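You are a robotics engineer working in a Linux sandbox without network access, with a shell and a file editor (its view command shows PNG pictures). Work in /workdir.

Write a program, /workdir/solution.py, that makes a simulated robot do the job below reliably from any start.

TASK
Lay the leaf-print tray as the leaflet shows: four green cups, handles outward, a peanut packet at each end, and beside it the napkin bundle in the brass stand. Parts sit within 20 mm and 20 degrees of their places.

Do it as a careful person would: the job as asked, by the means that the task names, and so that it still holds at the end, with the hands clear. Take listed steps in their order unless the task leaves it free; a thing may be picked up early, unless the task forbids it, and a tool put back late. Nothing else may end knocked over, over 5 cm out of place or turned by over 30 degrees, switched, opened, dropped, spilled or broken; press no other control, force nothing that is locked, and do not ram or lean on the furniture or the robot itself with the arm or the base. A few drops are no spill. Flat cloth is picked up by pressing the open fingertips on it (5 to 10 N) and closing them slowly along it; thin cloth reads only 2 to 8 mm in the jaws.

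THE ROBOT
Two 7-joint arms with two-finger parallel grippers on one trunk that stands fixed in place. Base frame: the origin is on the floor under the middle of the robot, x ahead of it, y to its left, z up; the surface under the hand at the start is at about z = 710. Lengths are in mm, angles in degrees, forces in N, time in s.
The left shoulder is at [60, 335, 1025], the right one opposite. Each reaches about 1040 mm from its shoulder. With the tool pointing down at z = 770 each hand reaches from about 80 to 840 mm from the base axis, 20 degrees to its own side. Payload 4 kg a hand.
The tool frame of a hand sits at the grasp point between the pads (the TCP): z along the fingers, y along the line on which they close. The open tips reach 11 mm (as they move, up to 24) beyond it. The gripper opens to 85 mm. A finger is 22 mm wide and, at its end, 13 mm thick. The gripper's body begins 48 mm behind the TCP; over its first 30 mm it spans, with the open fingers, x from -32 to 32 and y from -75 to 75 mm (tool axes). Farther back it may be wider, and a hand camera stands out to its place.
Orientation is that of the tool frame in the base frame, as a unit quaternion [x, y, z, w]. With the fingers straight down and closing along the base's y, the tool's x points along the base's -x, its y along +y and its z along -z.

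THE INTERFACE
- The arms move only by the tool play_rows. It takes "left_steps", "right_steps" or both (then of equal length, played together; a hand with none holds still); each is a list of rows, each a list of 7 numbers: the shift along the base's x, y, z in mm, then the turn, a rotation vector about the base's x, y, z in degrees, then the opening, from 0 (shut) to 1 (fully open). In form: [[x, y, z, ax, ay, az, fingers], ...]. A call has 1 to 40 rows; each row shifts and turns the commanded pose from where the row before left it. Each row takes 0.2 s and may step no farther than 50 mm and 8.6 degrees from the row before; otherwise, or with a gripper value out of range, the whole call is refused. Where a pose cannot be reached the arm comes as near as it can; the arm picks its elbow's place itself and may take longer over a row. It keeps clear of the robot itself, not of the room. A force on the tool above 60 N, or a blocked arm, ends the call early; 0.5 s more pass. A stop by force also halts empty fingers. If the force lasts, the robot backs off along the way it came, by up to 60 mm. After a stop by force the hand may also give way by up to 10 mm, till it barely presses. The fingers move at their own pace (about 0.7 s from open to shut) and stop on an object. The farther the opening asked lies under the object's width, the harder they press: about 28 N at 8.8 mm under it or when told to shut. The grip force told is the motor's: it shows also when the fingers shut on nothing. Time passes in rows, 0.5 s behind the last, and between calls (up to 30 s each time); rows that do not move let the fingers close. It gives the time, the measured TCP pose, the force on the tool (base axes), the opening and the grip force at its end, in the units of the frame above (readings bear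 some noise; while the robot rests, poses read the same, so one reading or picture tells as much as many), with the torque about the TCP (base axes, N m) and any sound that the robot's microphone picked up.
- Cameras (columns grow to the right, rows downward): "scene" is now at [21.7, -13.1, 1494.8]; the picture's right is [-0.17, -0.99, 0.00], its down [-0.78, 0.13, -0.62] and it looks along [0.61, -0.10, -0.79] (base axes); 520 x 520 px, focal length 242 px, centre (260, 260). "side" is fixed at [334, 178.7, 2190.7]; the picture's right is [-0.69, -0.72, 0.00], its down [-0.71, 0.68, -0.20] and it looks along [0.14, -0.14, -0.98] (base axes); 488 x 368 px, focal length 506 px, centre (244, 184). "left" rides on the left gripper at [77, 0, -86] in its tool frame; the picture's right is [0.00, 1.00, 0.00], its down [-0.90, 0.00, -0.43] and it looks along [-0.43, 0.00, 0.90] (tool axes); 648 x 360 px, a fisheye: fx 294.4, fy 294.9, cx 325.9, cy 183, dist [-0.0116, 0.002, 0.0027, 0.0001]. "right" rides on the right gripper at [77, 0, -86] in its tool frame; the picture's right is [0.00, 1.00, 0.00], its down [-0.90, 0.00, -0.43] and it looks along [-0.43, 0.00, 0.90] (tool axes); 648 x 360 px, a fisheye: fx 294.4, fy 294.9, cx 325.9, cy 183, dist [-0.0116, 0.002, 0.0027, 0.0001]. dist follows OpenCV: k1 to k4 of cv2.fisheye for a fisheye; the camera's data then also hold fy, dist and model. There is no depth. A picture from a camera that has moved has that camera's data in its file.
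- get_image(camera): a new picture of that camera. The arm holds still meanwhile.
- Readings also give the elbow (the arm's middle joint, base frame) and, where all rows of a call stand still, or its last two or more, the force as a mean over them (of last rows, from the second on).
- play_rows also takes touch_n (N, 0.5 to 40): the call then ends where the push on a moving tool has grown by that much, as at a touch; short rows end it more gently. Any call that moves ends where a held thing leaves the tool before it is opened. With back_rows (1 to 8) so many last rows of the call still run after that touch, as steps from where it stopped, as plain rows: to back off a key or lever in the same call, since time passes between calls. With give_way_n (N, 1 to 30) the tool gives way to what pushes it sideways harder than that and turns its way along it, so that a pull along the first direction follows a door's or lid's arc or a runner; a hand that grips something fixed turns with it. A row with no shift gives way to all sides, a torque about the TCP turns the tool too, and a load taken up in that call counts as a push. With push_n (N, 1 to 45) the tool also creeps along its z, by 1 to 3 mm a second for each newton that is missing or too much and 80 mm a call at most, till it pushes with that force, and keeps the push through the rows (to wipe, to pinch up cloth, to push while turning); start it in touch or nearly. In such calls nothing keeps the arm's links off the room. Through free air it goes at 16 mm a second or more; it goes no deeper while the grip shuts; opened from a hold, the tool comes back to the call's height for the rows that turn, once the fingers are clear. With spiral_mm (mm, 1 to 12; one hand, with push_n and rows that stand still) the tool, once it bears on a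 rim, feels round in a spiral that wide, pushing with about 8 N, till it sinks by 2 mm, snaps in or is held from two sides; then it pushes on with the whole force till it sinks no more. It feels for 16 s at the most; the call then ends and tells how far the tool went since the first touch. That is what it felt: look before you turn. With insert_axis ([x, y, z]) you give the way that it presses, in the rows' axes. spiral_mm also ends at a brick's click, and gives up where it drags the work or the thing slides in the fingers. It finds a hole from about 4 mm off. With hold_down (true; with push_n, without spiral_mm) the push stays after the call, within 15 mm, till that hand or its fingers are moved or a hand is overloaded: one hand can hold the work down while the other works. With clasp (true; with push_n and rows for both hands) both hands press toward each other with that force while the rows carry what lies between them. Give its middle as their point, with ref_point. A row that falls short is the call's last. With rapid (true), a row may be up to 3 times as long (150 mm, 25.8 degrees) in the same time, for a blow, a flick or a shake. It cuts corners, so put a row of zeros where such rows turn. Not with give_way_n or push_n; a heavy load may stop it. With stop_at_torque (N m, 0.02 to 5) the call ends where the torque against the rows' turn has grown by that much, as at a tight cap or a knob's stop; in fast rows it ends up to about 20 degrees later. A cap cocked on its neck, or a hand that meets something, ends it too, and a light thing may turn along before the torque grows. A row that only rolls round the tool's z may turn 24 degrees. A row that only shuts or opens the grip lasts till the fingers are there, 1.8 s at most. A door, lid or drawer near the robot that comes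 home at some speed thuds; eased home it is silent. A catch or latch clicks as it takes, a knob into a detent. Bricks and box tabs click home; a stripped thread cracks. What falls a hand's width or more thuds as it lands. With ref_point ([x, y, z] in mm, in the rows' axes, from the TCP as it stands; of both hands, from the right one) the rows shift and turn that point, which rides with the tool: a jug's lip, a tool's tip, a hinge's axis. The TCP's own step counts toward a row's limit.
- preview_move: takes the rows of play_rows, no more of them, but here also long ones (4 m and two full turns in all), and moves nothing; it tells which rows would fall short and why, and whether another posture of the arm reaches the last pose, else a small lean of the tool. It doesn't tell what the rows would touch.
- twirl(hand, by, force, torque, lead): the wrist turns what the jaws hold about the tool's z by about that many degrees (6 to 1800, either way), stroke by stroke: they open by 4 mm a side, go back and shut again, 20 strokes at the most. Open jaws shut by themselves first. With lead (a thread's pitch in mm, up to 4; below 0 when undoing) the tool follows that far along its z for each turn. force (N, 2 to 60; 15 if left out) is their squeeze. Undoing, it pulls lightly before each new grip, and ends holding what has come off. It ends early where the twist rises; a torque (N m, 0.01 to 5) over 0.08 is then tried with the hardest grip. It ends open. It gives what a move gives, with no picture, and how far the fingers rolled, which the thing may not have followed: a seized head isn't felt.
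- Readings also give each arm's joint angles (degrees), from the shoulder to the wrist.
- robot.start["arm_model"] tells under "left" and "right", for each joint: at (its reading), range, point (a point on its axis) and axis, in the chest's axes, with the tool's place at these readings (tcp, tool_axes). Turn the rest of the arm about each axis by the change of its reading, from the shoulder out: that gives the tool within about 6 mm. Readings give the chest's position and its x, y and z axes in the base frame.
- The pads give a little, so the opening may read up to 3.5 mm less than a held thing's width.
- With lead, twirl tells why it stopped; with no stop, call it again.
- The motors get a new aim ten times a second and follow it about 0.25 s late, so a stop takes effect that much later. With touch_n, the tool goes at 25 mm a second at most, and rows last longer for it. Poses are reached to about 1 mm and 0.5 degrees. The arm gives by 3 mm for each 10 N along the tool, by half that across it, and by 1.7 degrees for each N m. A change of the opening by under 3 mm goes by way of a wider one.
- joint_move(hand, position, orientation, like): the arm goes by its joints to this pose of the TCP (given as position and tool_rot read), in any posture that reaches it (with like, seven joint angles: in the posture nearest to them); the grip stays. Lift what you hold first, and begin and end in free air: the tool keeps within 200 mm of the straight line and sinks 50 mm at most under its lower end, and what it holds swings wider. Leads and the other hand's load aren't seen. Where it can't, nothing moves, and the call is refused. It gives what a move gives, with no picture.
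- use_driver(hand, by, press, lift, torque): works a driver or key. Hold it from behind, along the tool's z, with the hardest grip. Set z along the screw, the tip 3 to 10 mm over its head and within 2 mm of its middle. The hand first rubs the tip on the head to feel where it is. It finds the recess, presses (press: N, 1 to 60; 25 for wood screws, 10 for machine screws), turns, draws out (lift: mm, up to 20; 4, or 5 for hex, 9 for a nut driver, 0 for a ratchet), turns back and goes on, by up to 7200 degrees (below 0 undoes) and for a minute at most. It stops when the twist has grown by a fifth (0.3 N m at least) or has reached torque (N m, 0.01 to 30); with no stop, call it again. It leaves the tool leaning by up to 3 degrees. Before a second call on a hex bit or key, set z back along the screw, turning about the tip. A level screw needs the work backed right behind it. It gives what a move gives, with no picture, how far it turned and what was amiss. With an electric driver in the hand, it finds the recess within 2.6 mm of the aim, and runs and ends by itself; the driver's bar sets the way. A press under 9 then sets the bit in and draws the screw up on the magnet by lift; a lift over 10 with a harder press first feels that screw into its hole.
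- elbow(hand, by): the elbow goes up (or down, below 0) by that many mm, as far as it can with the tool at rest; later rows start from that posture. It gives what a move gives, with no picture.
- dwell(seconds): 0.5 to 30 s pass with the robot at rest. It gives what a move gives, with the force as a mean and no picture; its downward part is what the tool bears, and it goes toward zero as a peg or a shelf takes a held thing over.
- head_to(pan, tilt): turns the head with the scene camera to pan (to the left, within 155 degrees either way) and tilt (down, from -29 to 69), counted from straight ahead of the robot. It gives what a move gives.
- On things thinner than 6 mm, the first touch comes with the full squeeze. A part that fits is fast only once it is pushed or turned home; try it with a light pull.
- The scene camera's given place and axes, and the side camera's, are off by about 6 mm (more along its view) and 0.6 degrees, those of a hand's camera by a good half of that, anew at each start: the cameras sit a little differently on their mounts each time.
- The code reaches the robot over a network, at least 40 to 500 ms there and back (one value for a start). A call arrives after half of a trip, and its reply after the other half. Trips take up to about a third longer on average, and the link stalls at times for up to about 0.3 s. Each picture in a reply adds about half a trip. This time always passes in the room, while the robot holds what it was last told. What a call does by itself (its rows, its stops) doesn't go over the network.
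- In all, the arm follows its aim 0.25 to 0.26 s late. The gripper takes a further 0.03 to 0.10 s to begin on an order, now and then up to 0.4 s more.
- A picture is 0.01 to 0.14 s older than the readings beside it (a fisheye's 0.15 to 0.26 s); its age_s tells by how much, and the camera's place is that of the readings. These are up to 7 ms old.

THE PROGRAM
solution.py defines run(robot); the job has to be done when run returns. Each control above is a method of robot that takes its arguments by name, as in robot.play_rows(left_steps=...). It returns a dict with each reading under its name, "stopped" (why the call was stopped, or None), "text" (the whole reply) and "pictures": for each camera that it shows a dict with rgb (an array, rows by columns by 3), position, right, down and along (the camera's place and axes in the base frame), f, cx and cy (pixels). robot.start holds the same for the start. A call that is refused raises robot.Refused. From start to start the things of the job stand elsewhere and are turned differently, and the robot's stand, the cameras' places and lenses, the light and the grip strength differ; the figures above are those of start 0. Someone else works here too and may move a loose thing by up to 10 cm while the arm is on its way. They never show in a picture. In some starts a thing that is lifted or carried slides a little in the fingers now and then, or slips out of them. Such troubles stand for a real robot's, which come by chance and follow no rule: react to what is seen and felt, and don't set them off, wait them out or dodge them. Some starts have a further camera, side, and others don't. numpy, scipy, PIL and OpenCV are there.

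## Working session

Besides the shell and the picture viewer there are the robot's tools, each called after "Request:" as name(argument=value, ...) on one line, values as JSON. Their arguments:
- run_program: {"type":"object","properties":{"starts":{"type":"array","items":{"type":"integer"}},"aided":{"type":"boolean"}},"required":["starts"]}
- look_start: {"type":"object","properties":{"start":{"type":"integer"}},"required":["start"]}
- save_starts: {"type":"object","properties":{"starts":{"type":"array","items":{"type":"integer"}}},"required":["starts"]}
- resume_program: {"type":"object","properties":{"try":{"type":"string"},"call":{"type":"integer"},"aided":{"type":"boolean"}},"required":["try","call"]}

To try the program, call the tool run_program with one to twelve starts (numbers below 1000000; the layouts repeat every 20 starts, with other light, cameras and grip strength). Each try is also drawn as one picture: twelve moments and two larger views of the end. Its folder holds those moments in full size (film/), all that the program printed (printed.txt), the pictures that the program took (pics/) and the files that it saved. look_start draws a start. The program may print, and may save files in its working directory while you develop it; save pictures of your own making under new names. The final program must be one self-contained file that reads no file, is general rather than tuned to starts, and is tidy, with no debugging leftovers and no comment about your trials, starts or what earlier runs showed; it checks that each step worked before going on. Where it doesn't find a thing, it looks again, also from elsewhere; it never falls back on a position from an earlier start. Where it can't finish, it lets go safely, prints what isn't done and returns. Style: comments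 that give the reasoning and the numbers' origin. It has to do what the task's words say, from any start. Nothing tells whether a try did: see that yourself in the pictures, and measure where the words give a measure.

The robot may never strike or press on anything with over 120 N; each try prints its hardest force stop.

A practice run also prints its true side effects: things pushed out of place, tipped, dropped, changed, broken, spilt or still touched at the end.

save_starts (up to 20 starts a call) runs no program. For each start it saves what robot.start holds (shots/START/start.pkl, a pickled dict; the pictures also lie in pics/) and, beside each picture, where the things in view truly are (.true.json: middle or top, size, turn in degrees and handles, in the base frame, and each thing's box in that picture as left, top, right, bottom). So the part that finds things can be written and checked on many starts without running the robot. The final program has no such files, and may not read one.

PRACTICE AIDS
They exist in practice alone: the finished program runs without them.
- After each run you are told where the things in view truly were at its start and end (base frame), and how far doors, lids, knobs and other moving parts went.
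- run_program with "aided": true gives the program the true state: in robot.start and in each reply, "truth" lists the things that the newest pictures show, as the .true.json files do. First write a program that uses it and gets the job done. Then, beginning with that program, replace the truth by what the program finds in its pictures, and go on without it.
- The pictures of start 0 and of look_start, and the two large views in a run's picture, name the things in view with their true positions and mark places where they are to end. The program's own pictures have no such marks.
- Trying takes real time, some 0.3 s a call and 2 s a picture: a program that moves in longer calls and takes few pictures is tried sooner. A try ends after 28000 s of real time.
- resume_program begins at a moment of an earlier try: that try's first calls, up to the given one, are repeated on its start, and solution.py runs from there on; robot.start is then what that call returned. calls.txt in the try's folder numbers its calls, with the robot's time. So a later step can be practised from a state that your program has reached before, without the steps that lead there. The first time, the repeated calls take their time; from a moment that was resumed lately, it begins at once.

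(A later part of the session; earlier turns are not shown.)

```bash
cd /workdir && cat src/f_job.py dev/wrap.py
```

```text
# ----------------------------------------------------------------------------------------------
# The job
# ----------------------------------------------------------------------------------------------

PARTS = {'bundle': 1, 'cup': 4, 'stand': 1, 'packet': 2}   # the tallest first: they hide the others
HOVER_Z = TABLE_Z + 150    # at this height the open fingers are over everything

# Looks at the table, in the tray's frame: the point looked at, the camera's offset from it and the
# hand's bearing. The first four differ widely in bearing, which the calibration needs; the others
# cover the strip between the tray and the robot.
TRAY_LOOKS = [((0, 20), (-40, 20, 370), 15), ((0, -180), (-120, -60, 370), 10),
              ((0, 0), (-150, -60, 350), 80), ((-30, 0), (-140, 0, 350), -55)]
BOARD_LOOKS = [((-290, 240), (-60, -30, 400), 15), ((-300, 30), (-60, -40, 400), 10),
               ((-300, -170), (-60, 0, 400), 0)]
# Where something is missing, the same is seen from other sides and the area is widened.
OTHER_LOOKS = [((-280, 330), (-20, 20, 380), 45), ((-330, 100), (40, 0, 380), 50),
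               ((-330, -250), (40, 0, 380), -30), ((-100, -300), (-60, -60, 380), -10),
               ((0, 60), (-40, 0, 370), 30)]


class Setback(Exception):
    """Something is not as expected. The program then looks again and goes on from what it sees."""


def viewpoint(hand, point, offset, bearing):
    """A tool pose in reach from which the camera, about at point + offset, looks at the point."""
    tools, costs = [], []
    for shift in grid(range(-120, 121, 40), (-80, 0, 80), (-30, 0, 30)):
        for change in range(-45, 46, 15):
            ahead = -(offset + shift) @ turn((bearing + change) * Z)
            # The point goes 10 degrees above the picture's middle, away from the fingers.
            axes = pointing(bearing + change, math.degrees(math.atan2(ahead[0], -ahead[2])) + CAMERA_LEAN - 10)
            tools.append(pose(point + offset + shift - axes @ CAMERA, axes))
            costs.append(np.linalg.norm(shift) / 60 + abs(change) / 20)
    tools = np.array(tools)
    return tools[np.argmin(costs + strain(hand, tools[:, None])[0] + 99 * (tools[:, 2, 3] < SAFE_Z + 30))]


def hovering(tool):
    return at_height(tool, max(HOVER_Z, tool[2, 3] + 60))


def updated(known, seen):
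    """The pose to go on with. Pictures err by up to 2.5 mm; the hand sets parts down more exactly."""
    return known if max(gap(known, seen)) < 3 else seen


def miss(kind, T, place):
    """How far a pose is from a place, in mm or degrees, whichever is more."""
    yaw = wrap(yaw_of(T) - yaw_of(place))
    if kind != 'cup':   # the other parts are the same either way round
        yaw = wrap(2 * yaw) / 2
    return max(np.linalg.norm(apply(T, MIDDLE[kind]) - apply(place, MIDDLE[kind])), abs(yaw), tilt_of(T))


class Job:
    def __init__(self, robot):
        self.robot, self.arms, self.scene = robot, Arms(robot), Scene()
        self.planner = Planner(self.scene, {'right': 0, 'left': 1})
        self.white, self.mount_error = {}, {}   # for each hand's camera
        self.moves_made = []                    # the kind of part in each

    # -- Getting about ---------------------------------------------------------------------------

    def rise(self, hand):
        tool = self.arms.tool(hand)
        if tool[2, 3] < SAFE_Z - 10:
            self.arms.go(hand, at_height(tool, SAFE_Z))

    def park(self, hand):
        rest = pose((380, 520 * SIDES[hand], 1020), pointing(0, 10))
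        if gap(self.arms.tool(hand), rest)[0] > 20:
            self.rise(hand)
            self.arms.swing(hand, rest)

    def travel(self, hand, target, posture=None):
        """Takes an empty hand to a pose above everything, with the other hand out of its way."""
        self.park('left' if hand == 'right' else 'right')
        self.rise(hand)
        return self.arms.swing(hand, target, posture)

    # -- Looking ---------------------------------------------------------------------------------

    def picture(self, hand):
        picture = self.robot.get_image(camera=hand)['pictures'][hand]
        if hand not in self.white:
            self.white[hand] = white_of(picture['rgb'])
        return View(picture, self.white[hand], self.mount_error.get(hand, np.zeros(6)),
                    self.arms.tool(hand), self.arms.width(hand))

    def look(self, hand, frame, looks):
        views = []
        for point, offset, bearing in looks:
            target = viewpoint(hand, apply(frame, (*point, 0)), frame[:3, :3] @ offset, bearing + yaw_of(frame))
            self.travel(hand, target)
            self.arms.set_fingers(hand, FULL_OPENING)   # the arm also settles meanwhile
            views.append(self.picture(hand))
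        return views

    def find_tray(self):
        """Looks over the table for the tray: straight ahead, then to either side."""
        for y in (-100, 150, -350):
            views = self.look('right', pose((750, y, TABLE_Z)), [((0, 0), (-170, -30, 440), 10)])
            for guess in guesses('tray', 0 * Z, views, (750, y), 3):
                tray = refine(guess, views, ())
                if tray.quality > SEEN:
                    return tray
            self.white.clear()   # the placemat may not have been in that picture
        return None

    def look_at_tray(self, hand):
        """Takes the looks at the tray. The first time, they also calibrate that hand's camera."""
        if hand in self.mount_error:
            return self.look(hand, upright(self.scene.tray.T), TRAY_LOOKS[:2])
        side = -SIDES[hand]
        views = self.look(hand, upright(self.scene.tray.T),
                          [((x, y * side), (dx, dy * side, dz), bearing * side)
                           for (x, y), (dx, dy, dz), bearing in TRAY_LOOKS])
        error = calibrate(views, self.scene.tray)
        if error is not None:
            self.mount_error[hand] = error
        return views

    def search(self, kind, count, views, others):
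        """The things of one kind in a set of views: first where they were, then by their colours."""
        def tries():
            yield from (thing for thing in self.scene.things if thing.kind == kind)
            for rest in RESTS[kind]:
                yield from guesses(kind, rest, views, apply(self.scene.tray.T, (-170, 0, 0))[:2], 2 * count + 2)

        found = []
        for guess in tries():
            thing, least = refine(guess, views, others), SEEN
            if guess in self.scene.parts and gap(thing.T, guess.T)[0] < 6:
                thing.handle_known, least = guess.handle_known, STILL_SEEN
                thing.T = updated(guess.T, thing.T)
            rivals = [other for other in found if other.distance(thing.middle) < 8 or kind in FLAT]
            if thing.quality > max([least] + [rival.quality + 0.03 for rival in rivals]):
                found = [other for other in found if other not in rivals] + [thing]
            if sum(thing.quality > SEEN + 0.05 for thing in found) >= count:
                break
        return sorted(found, key=lambda thing: -thing.quality)[:count]

    def recognise(self, views):
        """Finds the parts, the tray and the board in a set of views. Returns whether all are there."""
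        scene, parts, complete = self.scene, [], True
        for kind, count in PARTS.items():
            parts += self.search(kind, count, views, parts)
        for kind in FLAT:
            found = self.search(kind, 1, views, parts)
            setattr(scene, kind, found[0] if found else getattr(scene, kind))
            complete &= bool(found)
        scene.parts = parts
        for part in parts:
            if part.kind == 'cup':
                find_handle(part, views, parts)
                complete &= part.handle_known
            resting = scene.resting(part.kind, part.T)
            if part.kind != 'bundle' and gap(resting, part.T)[0] < 4 and tilt_of(part.T) < 1:
                part.T = resting
        return complete and len(parts) == sum(PARTS.values())

    def survey(self):
        """Looks at the whole table anew."""
        views = self.look_at_tray('right') + self.look('right', upright(self.scene.tray.T), BOARD_LOOKS)
        if not self.recognise(views):
            self.recognise(views + self.look('right', upright(self.scene.tray.T), OTHER_LOOKS))

    def check_surroundings(self, view, place, part):
        """Makes sure that the other things near a place are where they were, as far as a view shows them."""
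        for thing in self.scene.things:
            near = np.linalg.norm(thing.middle[:2] - place[:2, 3]) < 170 and thing is not part
            if near and match(thing, view, view.clear_for(thing, self.scene.parts))[0] > 0.45:
                seen = fit(thing, [view], self.scene.parts, (2, 2, 0.2, 0.2, 0.2, 2), 4)
                if seen.quality < SEEN / 2 or gap(seen.T, thing.T)[0] > 7:
                    raise Setback(f'the {thing.kind} is not where it was')

    def locate(self, part, view, doubt):
        """Corrects where a resting part is, from a close view."""
        seen = fit(part, [view], self.scene.parts, (doubt, doubt, 0.2, 0.3, 0.3, doubt), 2 * doubt)
        if seen.quality < STILL_SEEN:
            raise Setback(f'the {part.kind} is not where it should be')
        part.T = updated(part.T, seen.T)
        if part.kind == 'cup':
            find_handle(part, [view], self.scene.parts)

    # -- Handling --------------------------------------------------------------------------------

    def roomy_opening(self, part, tool, openings):
        """The widest of the openings that costs the hand no room that it needs."""
        rooms = [self.scene.hand_room(part, tool[None], opening)[0] for opening in openings]
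        return max(opening for opening, room in zip(openings, rooms) if room > min(rooms[0] - 0.5, 8))

    def holds(self, move):
        return self.arms.holding and abs(self.arms.width(move.hand) - GRIP_WIDTH[move.part.kind]) < 7

    def check_grip(self, move):
        if not self.holds(move):
            move.part.handle_known = False
            raise Setback(f'no hold of the {move.part.kind}')

    def descend(self, hand, target, into_slot, near_enough):
        """Feels its way down to a pose. Returns that pose, or None if something is in the way.

        What goes into the stand's slot has only 2 to 3 mm a side. If it comes down on a plate
        instead, it is tried again a little to either side.
        """
        arms = self.arms
        for aside in (0, 2.5, -2.5, 5, -5) if into_slot else (0,):
            aim = target @ pose(aside * Y)
            if aside:
                arms.go(hand, shifted(arms.tool(hand), 5 * Z), at_height(aim, arms.tool(hand)[2, 3] + 5), step=5)
            stopped = arms.feel(hand, aim, 3, 4)
            if not stopped or 'left the tool' in stopped or gap(arms.tool(hand), aim)[0] < near_enough:
                return aim
        return None

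    def pick(self, move):
        arms, hand, part = self.arms, move.hand, move.part
        tool = move.start @ move.grasp
        if not (self.travel(hand, at_height(tool, SAFE_Z), move.posture)
                and arms.can_follow(hand, [tool, *self.planner.carry(move), move.goal @ move.grasp])):
            raise Setback('the arm cannot follow the plan')
        arms.opening[hand] = FULL_OPENING
        arms.go(hand, hovering(tool))
        view = self.picture(hand)
        self.locate(part, view, 3)
        self.check_surroundings(view, part.T, part)
        if max(gap(part.T, move.start)) > 9:
            raise Setback(f'the {part.kind} has moved')
        move.start = part.T
        tool = move.start @ move.grasp
        # The fingers slide down along the part's sides, also where it leans.
        up = unit(Z - tool[2, 1] * tool[:3, 1])
        arms.opening[hand] = self.roomy_opening(part, tool, OPENINGS[part.kind])
        arms.go(hand, shifted(tool, 45 * up))
        if self.descend(hand, tool, part.kind == 'stand', 3) is None:
            raise Setback(f'the hand met something on its way to the {part.kind}')
        # The fingers press hardest from 9 mm under a part's width.
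        arms.set_fingers(hand, GRIP_WIDTH[part.kind] - 14)
        arms.holding = True
        self.check_grip(move)

    def move_load(self, move, target, step):
        stopped = self.arms.go(move.hand, target, step=step)
        self.check_grip(move)
        if stopped or max(gap(self.arms.tool(move.hand), target)) > 5:
            raise Setback(f'the {move.part.kind} was stopped on its way')
        move.part.T = target @ np.linalg.inv(move.grasp)

    def carry(self, move):
        """Lifts the part and takes it over its goal.

        From there the part hides the goal, so the hand halts 90 mm short of it for a look.
        """
        lifted, over = self.planner.carry(move)
        self.move_load(move, lifted, 15)
        self.move_load(move, between(over, lifted, 90 / max(gap(over, lifted)[0], 90)), 30)
        view = self.picture(move.hand)
        self.check_surroundings(view, move.goal, move.part)
        for stand in self.scene.of_kind('stand'):
            if move.part.kind == 'bundle' and gap(stand.T, move.goal)[0] < 10:
                self.locate(stand, view, 3)
                move.goal = min((T for T, _ in goals_for(self.scene, 'bundle', None)),
                                key=lambda T: gap(T, move.goal)[1])
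        self.move_load(move, at_height(move.goal @ move.grasp, over[2, 3]), 20)

    def lower(self, move):
        """Lowers the part onto its goal by touch. Returns whether it got there.

        It may have slid down in the fingers, so it may land up to 15 mm early.
        """
        arms, hand, kind = self.arms, move.hand, move.part.kind
        near = self.descend(hand, shifted(move.goal @ move.grasp, 7 * Z), kind == 'bundle', 8)
        if near is not None and not arms.readings['stopped']:
            # The last stretch goes at 6 mm/s: the arm stops 0.25 s late and gives 3 mm for each 10 N.
            tipped = kind == 'packet' and tilt_of(move.goal) > 5
            arms.feel(hand, shifted(near, (-7 if tipped else -15) * Z), 2.5, 1.2)
        return near is not None

    def let_go(self, move):
        arms, hand, part = self.arms, move.hand, move.part
        part.T = move.goal if part.kind == 'bundle' else self.scene.resting(part.kind, upright(move.goal))
        arms.set_fingers(hand, self.roomy_opening(part, arms.tool(hand), OPENINGS[part.kind][:4]))
        arms.holding = False
        arms.go(hand, hovering(arms.tool(hand)), step=12)
        arms.set_fingers(hand, FULL_OPENING)

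    def set_down(self, move):
        part = move.part
        landed = self.lower(move)
        self.check_grip(move)
        if not landed:
            raise Setback(f'the {part.kind} met something above its place')
        self.let_go(move)
        self.locate(part, self.picture(move.hand), 5)

    def make(self, move):
        """Makes a move. After a setback a part that is still held goes back to where it came from."""
        arms, hand = self.arms, move.hand
        try:
            if hand not in self.mount_error:
                self.look_at_tray(hand)
            self.pick(move)
            self.carry(move)
            self.set_down(move)
        except Setback:
            self.planner.failed.append(move)
            if self.holds(move):
                lifted, over = self.planner.carry(move)
                arms.go(hand, at_height(arms.tool(hand), max(over[2, 3], arms.tool(hand)[2, 3])), step=15)
                arms.go(hand, lifted, step=20)
                back = Move(move.part, move.goal, move.start, hand, move.index, None, 0)
                self.lower(back)
                self.let_go(back)
            elif arms.opening[hand] < GRIP_WIDTH[move.part.kind]:
                arms.set_fingers(hand, arms.width(hand) + 7)
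                arms.holding = False
            raise

    # -- The whole -------------------------------------------------------------------------------

    def open_steps(self):
        """The steps that are not done, as (kind, empty places), and the parts that are not in place.

        20 mm and 20 degrees are allowed. A part that is off by more than 10 is set right, but from
        its kind's third correction on 16 will do.
        """
        steps, loose = [], list(self.scene.parts)
        for kind, places in STEPS:
            tolerance = 10 if self.moves_made.count(kind) < 2 * PARTS[kind] + 2 else 16
            empty = []
            for place in places:
                T = place_pose(self.scene, kind, place)
                there = [part for part in loose if part.kind == kind and miss(kind, part.T, T) < tolerance]
                if kind == 'bundle':
                    there = [part for part in loose if part.kind == kind and self.scene.in_stand(part)]
                if there:
                    loose.remove(there[0])
                else:
                    empty.append(place)
            if empty:
                steps.append((kind, empty))
        return steps, loose

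    def move_for(self, kind, places, loose):
        """A move that takes a step further: with one of its parts, or with one that is in the way."""
        parts = [part for part in loose if part.kind == kind]
        if not parts or kind == 'bundle' and not self.scene.of_kind('stand'):
            return None
        for bundle in self.scene.of_kind('bundle'):
            if kind == 'stand' and self.scene.in_stand(bundle):
                return self.planner.aside(bundle)
        # The right hand does most, so a left place is best filled before the one to its right.
        goals = [(T, cost + 1.5 * (kind == 'cup' and place != places[0])) for place in places
                 for T, cost in goals_for(self.scene, kind, place)]
        move = self.planner.plan(parts, goals)
        spots = np.array([part.middle for part in parts] + [T[:3, 3] for T, _ in goals])
        for other in sorted(loose, key=lambda other: other.distance(spots).min()):
            if not move and other.distance(spots).min() < 70 and parts != [other]:
                move = self.planner.aside(other)
        return move

    def next_move(self):
        steps, loose = self.open_steps()
        for kind, places in steps:
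            # As a last resort the hand may brush a neighbour; it goes down by touch anyway.
            for self.planner.least_room in (2, -1):
                move = self.move_for(kind, places, loose)
                if move:
                    return move
        return None

    def lay_tray(self):
        self.scene.tray = self.find_tray()
        surveyed = False
        while len(self.moves_made) < 30:
            if not surveyed:
                self.survey()
            surveyed, move = False, self.next_move()
            if not move:
                return
            try:
                while move and len(self.moves_made) < 30:
                    self.moves_made.append(move.part.kind)
                    self.make(move)
                    move = self.next_move()
            except Setback as setback:
                print('Looking again:', setback)


def run(robot):
    job = Job(robot)
    job.lay_tray()
    for hand in SIDES:
        job.park(hand)
    print(job.open_steps()[0])

# ---- development wrapper: logs and records, changes nothing
import pickle, time, traceback
np.set_printoptions(precision=1, suppress=True, linewidth=200)
NAMES={'green cup':'cup','peanut packet':'packet','brass napkin stand':'stand','napkin bundle':'bundle','leaf-print serving tray':'tray','snack board':'board'}
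SHOTS=[]; LOG=open('log.txt','w'); JOB=[]
def log(*a): print(f"[{JOB[0].arms.readings['clock']:.0f} p{len(SHOTS)-1}]",*a,file=LOG,flush=True)
def vs_truth(th, shots):
    c=[t for s in shots for t in (s['truth'] or []) if NAMES.get(t['name'])==th.kind and 'centre' in t]
    if not c: return ''
    bc=apply(th.T,{'cup':(10,0,31.5),'packet':(0,0,9.5),'stand':(0,0,34),'bundle':(0,0,52.5),'tray':(0,0,8.5),'board':(0,0,17)}[th.kind])
    t=min(c,key=lambda t:np.linalg.norm(bc-t['centre']))
    dy=wrap(yaw_of(th.T)-t.get('yaw',0)-(90 if th.kind in('packet','tray','board') else 0))
    if th.kind in('stand','bundle','tray','board'): dy=wrap(2*dy)/2
    return f"err {bc-t['centre']} yaw {dy:.0f} truetilt {t.get('tilt')}"
class Spy:
    def __init__(s, r): s.r=r; s.start=r.start; s.Refused=r.Refused
    def __getattr__(s, n):
        f=getattr(s.r,n)
        def g(**k):
            try: out=f(**k)
            except s.Refused as e: log('REFUSED',n,str(e)[:200]); raise
            if n=='get_image':
                h=k['camera']; J=JOB[0]; t=J.arms.tool(h)
                SHOTS.append(dict(out['pictures'][h],hand=h,truth=out.get('truth'),tcp=(t[:3,3],t[:3,:3]),width=J.arms.width(h),things=[(x.kind,x.T.copy()) for x in J.scene.things]))
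            elif n=='preview_move':
                if 'fall short' in out['text']: log('preview',out['text'][:300])
            elif out.get('stopped'):
                h='left' if 'left_steps' in k or k.get('hand')=='left' else 'right'
                log('   stop',n,out['stopped'].split('; the comm')[0].replace('the force on the tool changed by as much as was asked','touch')[11:110],np.array(out[h+'_position']),np.array(out[h+'_force']))
            if n not in('get_image','preview_move'):
                for l in out['text'].split('\n'):
                    if 'sound' in l or 'heard' in l or 'short' in l: log('   text',l[:200])
            return out
        return g
def after(cls,name,fn):
    old=getattr(cls,name)
    def new(self,*a,**k):
        t0=time.process_time()
        try: out=old(self,*a,**k)
        except Setback as e: log('   failed',name,f'q{LASTQ[0]:.2f}'); raise
        fn(self,out,time.process_time()-t0,*a); return out
    setattr(cls,name,new)
def _rec(J,out,dt,views):
    log('recognise',out,f'{dt:.0f}s',J.mount_error)
    for t in J.scene.things: log('    ',t,f'q{t.quality:.2f}',vs_truth(t,SHOTS[-len(views):]))
after(Job,'recognise',_rec)
def _mv(J,m,dt):
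    if m:
        tool=m.start@m.grasp
        log(f'MOVE {m.part} -> {m.goal[:3,3]} yaw {yaw_of(m.goal):.0f} tip {tilt_of(m.goal):.0f} | {m.hand} pitch {180-tilt_of(tool):.0f} tcp {m.grasp[:3,3]} cost {m.cost:.1f} room {J.scene.hand_room(m.part,np.array([tool,m.goal@m.grasp]))} {dt:.0f}s')
after(Job,'next_move',_mv)
_fit=fit; LASTQ=[0]
def fit(*a,**k):
    r=_fit(*a,**k); LASTQ[0]=r.quality; return r
after(Job,'locate',lambda J,o,dt,p,v,d: log('   close',p,f'q{LASTQ[0]:.2f}',vs_truth(p,SHOTS[-1:])))
after(Job,'pick',lambda J,o,dt,m: log('   grip',J.arms.width(m.hand),np.array(J.arms.readings[m.hand+'_force']),J.arms.readings[m.hand+'_moment']))
after(Job,'lower',lambda J,o,dt,m: log('   lowered',o,round(J.arms.tool(m.hand)[2,3]-(m.goal@m.grasp)[2,3],1)))
def _sur(J,o,dt,v,pl,p):
    if J.arms.holding: log('   held',p,vs_truth(p,SHOTS[-1:]))
after(Job,'check_surroundings',_sur)
_make=Job.make; BAD=[]
def make(J,m):
    if len(BAD)>=MAXBAD or J.arms.readings['clock']>MAXCLOCK: raise RuntimeError('dev stop')
    try: _make(J,m)
    except Setback as e: BAD.append(1); log('SETBACK',e); raise
Job.make=make
MAXBAD,MAXCLOCK=4,900
_init=Job.__init__
def init(self,r): _init(self,r); JOB.append(self)
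Job.__init__=init
_run=run
def run(robot):
    try: _run(Spy(robot))
    except Exception: print(traceback.format_exc()[-500:] if 'dev stop' not in traceback.format_exc()[-30:] else 'dev stop')
    finally:
        J=JOB[0]
        pickle.dump(dict(shots=SHOTS,white=J.white,mount=J.mount_error),open('rec.pkl','wb'))
        print('clock',J.arms.readings['clock'],'pics',len(SHOTS))
```

```bash
cd /workdir && cat dev/ed.py dev/sb.sh dev/vt.py dev/t3.py; ls runs | tail -20; ls runs/016_start5 runs/016_start5/film; nproc
```

```text
def sub(f,a,b):
    s=open(f).read(); assert s.count(a)==1,(f,s.count(a),a); open(f,'w').write(s.replace(a,b))
def cut(f,a,b,new):
    s=open(f).read(); i=s.index(a); j=s.index(b,i) if b else len(s); open(f,'w').write(s[:i]+new+s[j:])
A,B,C,D,E,F=['src/'+n+'.py' for n in 'a_head b_shapes c_vision d_arms e_plan f_job'.split()]; W='dev/wrap.py'
#!/bin/bash
# context of each setback
for d in "$@"; do echo "== $d"; grep -v "^\[[0-9]* p[0-9]*\]      " $d/log.txt | awk '/MOVE/{buf=""} {buf=buf"\n"$0} /SETBACK/{print substr(buf,2); buf=""}' | cut -c1-${W:-200}; done
import sys, pickle, time, glob; sys.path.insert(0,'dev')
from PIL import Image
from cam import sheet
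for f in sorted(glob.glob('src/*.py')): exec(compile(open(f).read(), f, 'exec'))
np.set_printoptions(precision=1,suppress=True,linewidth=200)
NAMES={'green cup':'cup','peanut packet':'packet','brass napkin stand':'stand','napkin bundle':'bundle','leaf-print serving tray':'tray','snack board':'board'}
def mkviews(S, err=np.zeros(6), white=None):
    w = white_of(S[0]['rgb']) if white is None else white
    return [View(c,w,err,pose(*c['tcp']),c['width']) for c in S]
def truths(S):
    out={}
    for c in S:
        for t in c['truth'] or []:
            if t['name'] in NAMES: out[(t['name'],tuple(t['centre']))]=t
    return list(out.values())
def box_centre(th):
    return apply(th.T,{'cup':(10,0,31.5),'packet':(0,0,9.5),'stand':(0,0,34),'bundle':(0,0,52.5),'tray':(0,0,8.5),'board':(0,0,17)}[th.kind])
def compare(th,TT):
    c=[t for t in TT if NAMES[t['name']]==th.kind]
    if not c: return None
    t=min(c,key=lambda t:np.linalg.norm(box_centre(th)-t['centre']))
    yaw=t['yaw']+(90 if th.kind in('packet','tray','board') else 0)
    dy=wrap(yaw_of(th.T)-yaw)
    if th.kind in('stand','bundle','tray','board'): dy=wrap(2*dy)/2
    return box_centre(th)-t['centre'],dy,tilt_of(th.T)-t['tilt'],t
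def draw(v,things,k=1):
    im=np.ascontiguousarray((np.clip(v.rgb,0,1)**.8*255).astype(np.uint8)); im[v.clear==0]=im[v.clear==0]//2+np.uint8([0,0,70])
    im=cv2.resize(im,None,fx=k,fy=k,interpolation=cv2.INTER_CUBIC)
    for th in things:
        pts=[p for _,p,_ in outlines(th,v)]+([apply(th.T,HANDLE)] if th.kind=='cup' else [])
        for p in pts:
            for u in v.project(p):
                if abs(u).max()<2000: cv2.circle(im,tuple(((u+.5)*k-.5).round().astype(int)),0 if k==1 else 1,(255,0,255),-1)
    return im
import os
def loadset(path):
    S=pickle.load(open(path+'/shots.pkl','rb')); TT=truths(S)
    f=path+'/cal.npy'
    if not os.path.exists(f):
        V=mkviews(S); g=list(guesses('tray',0*X,V[:1],(750,-100),1))[0]
        g=fit(g,V[:1],doubt=(30,30,1,.1,.1,8),search=20)
        np.save(f,calibrate(V[:5],g))
    return S,TT,mkviews(S,np.load(f))
def show(th,TT):
    c=compare(th,TT)
    return f'{th.kind:6s} q{th.quality:.2f} '+('' if c is None else f'd{c[0]} yaw{c[1]:6.1f} tilt{c[2]:5.1f} (true tilt {c[3]["tilt"]})')
def loadrec(path, recal=False):
    R=pickle.load(open(path+'/rec.pkl','rb')); S=R['shots']
    mk=lambda c,e: View(c,R['white'][c['hand']],e,pose(*c['tcp']),c['width'])
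    if recal:
        for h in R['mount']:
            I=[i for i,c in enumerate(S) if c['hand']==h][(h=='right'):][:4]
            tray=[Thing(k,T) for k,T in S[I[0]]['things'] if k=='tray'][0]
            R['mount'][h]=calibrate([mk(S[i],np.zeros(6)) for i in I],tray)
    class L:
        def __getitem__(s,i): return [s[j] for j in range(*i.indices(len(S)))] if isinstance(i,slice) else mk(S[i],R['mount'].get(S[i]['hand'],np.zeros(6)))
    return R,S,L()
def true_things(S):
    out=[]
    for t in truths(S):
        k=NAMES[t['name']]; R=turn((t['yaw']+(90 if k in('packet','tray','board') else 0))*Z)
        off={'cup':(10,0,31.5),'packet':(0,0,9.5),'stand':(0,0,34),'bundle':(0,0,52.5),'tray':(0,0,8.5),'board':(0,0,17)}[k]
        th=Thing(k,pose(np.array(t['centre'])-R@off,R)); th.tilt=t['tilt']; out.append(th)
    return out
exec(open('dev/vt.py').read())
import json
def truth_scene(st):
    TT={}
    for f in glob.glob(f'shots/{st}/**/*.true.json',recursive=True):
        d=json.load(open(f))
        for t in (d if isinstance(d,list) else d.get('things',d)):
            if t['name'] in NAMES: TT[(t['name'],tuple(t['centre']))]=t
    sc=Scene()
    for t in TT.values():
        k=NAMES[t['name']]; R=turn((t['yaw']+(90 if k in('packet','tray','board') else 0))*Z)
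        off={'cup':(10,0,31.5),'packet':(0,0,9.5),'stand':(0,0,34),'bundle':(0,0,52.5),'tray':(0,0,8.5),'board':(0,0,17)}[k]
        th=Thing(k,pose(np.array(t['centre'])-R@off,R))
        if k=='tray': sc.tray=th
        elif k=='board': sc.board=th
        else: sc.parts.append(th)
    if sc.tray is None:
        bd=sc.board.T[:3,3]; sc.tray=Thing('tray',pose((round((bd[0]+278-12)/50)*50+12, round((bd[1]-52+22)/50)*50-22,711),turn(1.5*Z)))
    for p in sc.parts: p.T=sc.resting(p.kind,p.T)
    return sc
def desc(m):
    tool=m.start@m.grasp; t2=m.goal@m.grasp
    return f"{m.part.kind[:3]}/{m.hand[0]}/p{180-tilt_of(tool):.0f}/x{m.grasp[0,3]:.0f}/c{m.cost:.1f}"
if __name__=='__main__':
  for st in map(int,sys.argv[1:]):
    sc=truth_scene(st); P=Planner(sc,{'right':0,'left':1.0}); done=[]; out=[]; t0=time.time()
    for kind,places in STEPS:
        places=list(places)
        for _ in range(8):
            if not places: break
            goals=[(g,p) for p in places for g in goals_for(sc,kind,p)]
            m=P.plan([p for p in sc.of_kind(kind) if p not in done],[g for g,_ in goals])
            if m is None: out.append('FAIL-'+kind); break
            way=P.carry(m); h=(way[0]@np.linalg.inv(m.grasp))[2,3]-710
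            r=sc.hand_room(m.part,np.array([m.start@m.grasp,m.goal@m.grasp]))
            hit=[p for g,p in goals if g[0] is m.goal]
            out.append(desc(m)+f'/r{min(r[0],30):.0f},{min(r[1],30):.0f}/h{h:.0f}'+(f'/t{tilt_of(m.goal):.0f}d{m.goal[2,3]-714:.0f}' if kind=='packet' else '')+('' if hit else '*'))
            m.part.T=sc.resting(kind,upright(m.goal))
            if hit: places.remove(hit[0]); done.append(m.part)
    print(st,sc.tray.T[:2,3],len(sc.parts),f'{time.time()-t0:.0f}s',' '.join(out),flush=True)
009_start29
009_start31
010_start1
011_start0
011_start1
011_start14
011_start5
012_start1
013_start1
014_start1
015_start0
015_start1
015_start14
015_start5
016_start0
016_start13
016_start14
016_start17
016_start5
016_start9
runs/016_start5:
calls.txt
film
film.png
log.txt
pics
printed.txt
rec.pkl
solution.py

runs/016_start5/film:
00_0s.png
01_28s.png
02_55s.png
03_96s.png
04_137s.png
05_181s.png
06_245s.png
07_309s.png
08_396s.png
09_507s.png
10_626s.png
11_753s.png
2
```

```bash
cd /workdir && ls . dev runs | head -150; ls start0/pics
```

```text
.:
dev
pics
runs
shots
solution.py
src
start0
tmp

dev:
base.py
cam.py
e1.py
e2.py
e3.py
e4.py
e5.py
ed.py
sb.sh
t1.py
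t2.py
t3.py
t4.py
t5.py
t6.py
t7.py
t8.py
t9.py
vt.py
wrap.py
x1.py
x2.py

runs:
002_start1
003_start1
004_start1
005_start1
006_start16
007_start0
007_start13
007_start4
007_start7
008_start14
009_start21
009_start22
009_start25
009_start27
009_start29
009_start31
010_start1
011_start0
011_start1
011_start14
011_start5
012_start1
013_start1
014_start1
015_start0
015_start1
015_start14
015_start5
016_start0
016_start13
016_start14
016_start17
016_start5
016_start9
000_left.json
000_left.png
000_right.json
000_right.png
000_scene.json
000_scene.png
000_side.json
000_side.png
```

View /workdir/runs/016_start5/film.png

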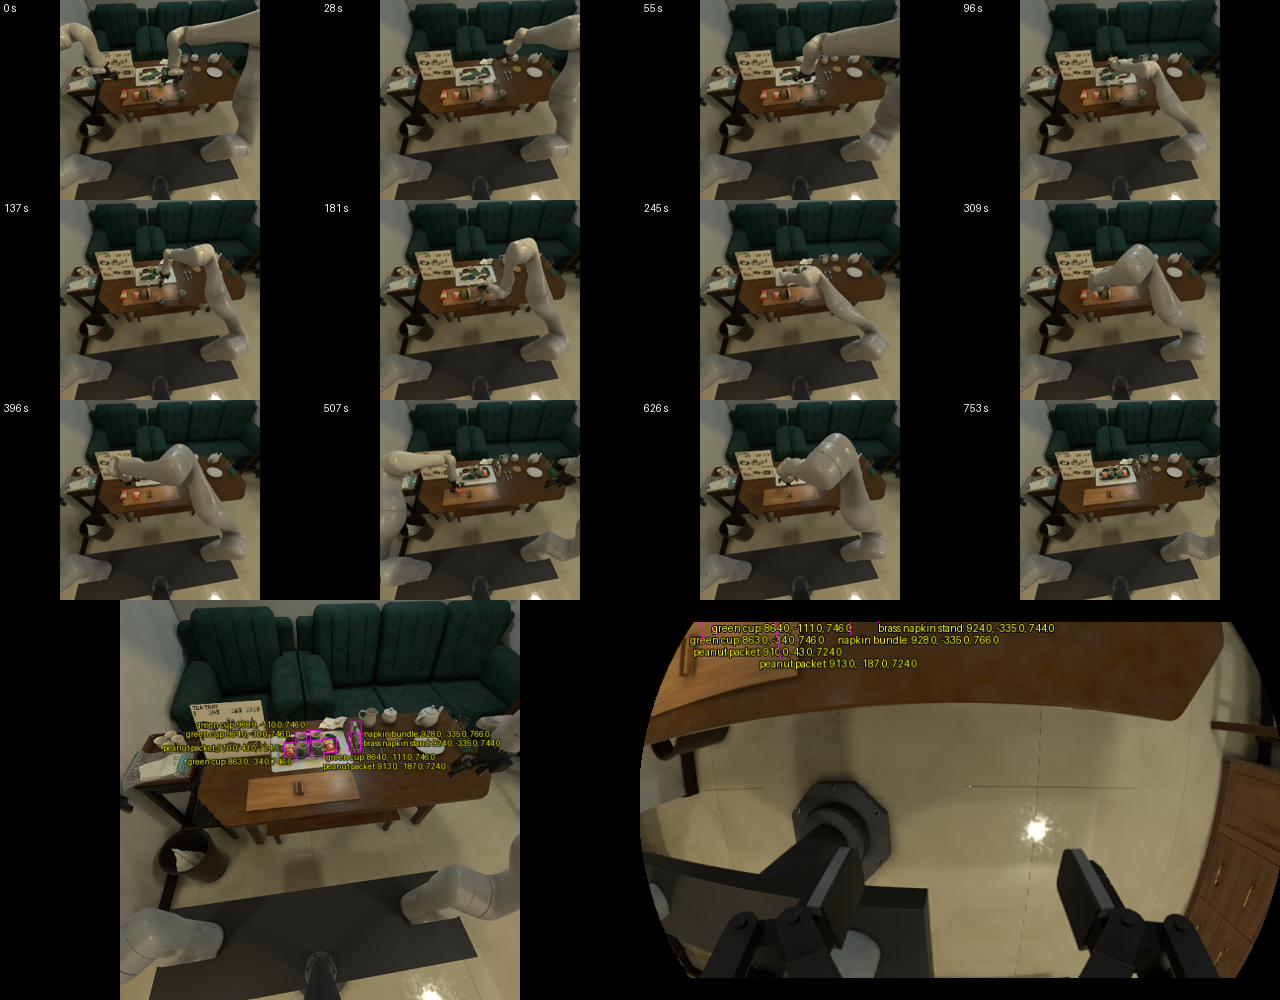

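```bash
cd /workdir && ls -lt tmp | head -80; ls pics | head
```

```text
total 16320
-rw-r--r-- 1 agent agent     432 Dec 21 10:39 v.py
-rw-r--r-- 1 agent agent     914 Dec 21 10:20 o1
-rw-r--r-- 1 agent agent   90676 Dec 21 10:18 a.png
-rw-r--r-- 1 agent agent    2865 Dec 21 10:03 p1.txt
-rw-r--r-- 1 agent agent    2887 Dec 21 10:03 p2.txt
-rw-r--r-- 1 agent agent     196 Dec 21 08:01 x14.pkl
-rw-r--r-- 1 agent agent 2827083 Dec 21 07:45 b.png
-rw-r--r-- 1 agent agent 1342530 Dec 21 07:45 above.png
-rw-r--r-- 1 agent agent 4284599 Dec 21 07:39 all_scene.png
-rw-r--r-- 1 agent agent 3790656 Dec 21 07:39 all_side.png
-rw-r--r-- 1 agent agent 1685459 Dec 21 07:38 s0_side.png
-rw-r--r-- 1 agent agent  755392 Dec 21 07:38 s0_right.png
-rw-r--r-- 1 agent agent  907119 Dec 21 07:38 s0_left.png
-rw-r--r-- 1 agent agent  985187 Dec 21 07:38 s0_scene.png
```

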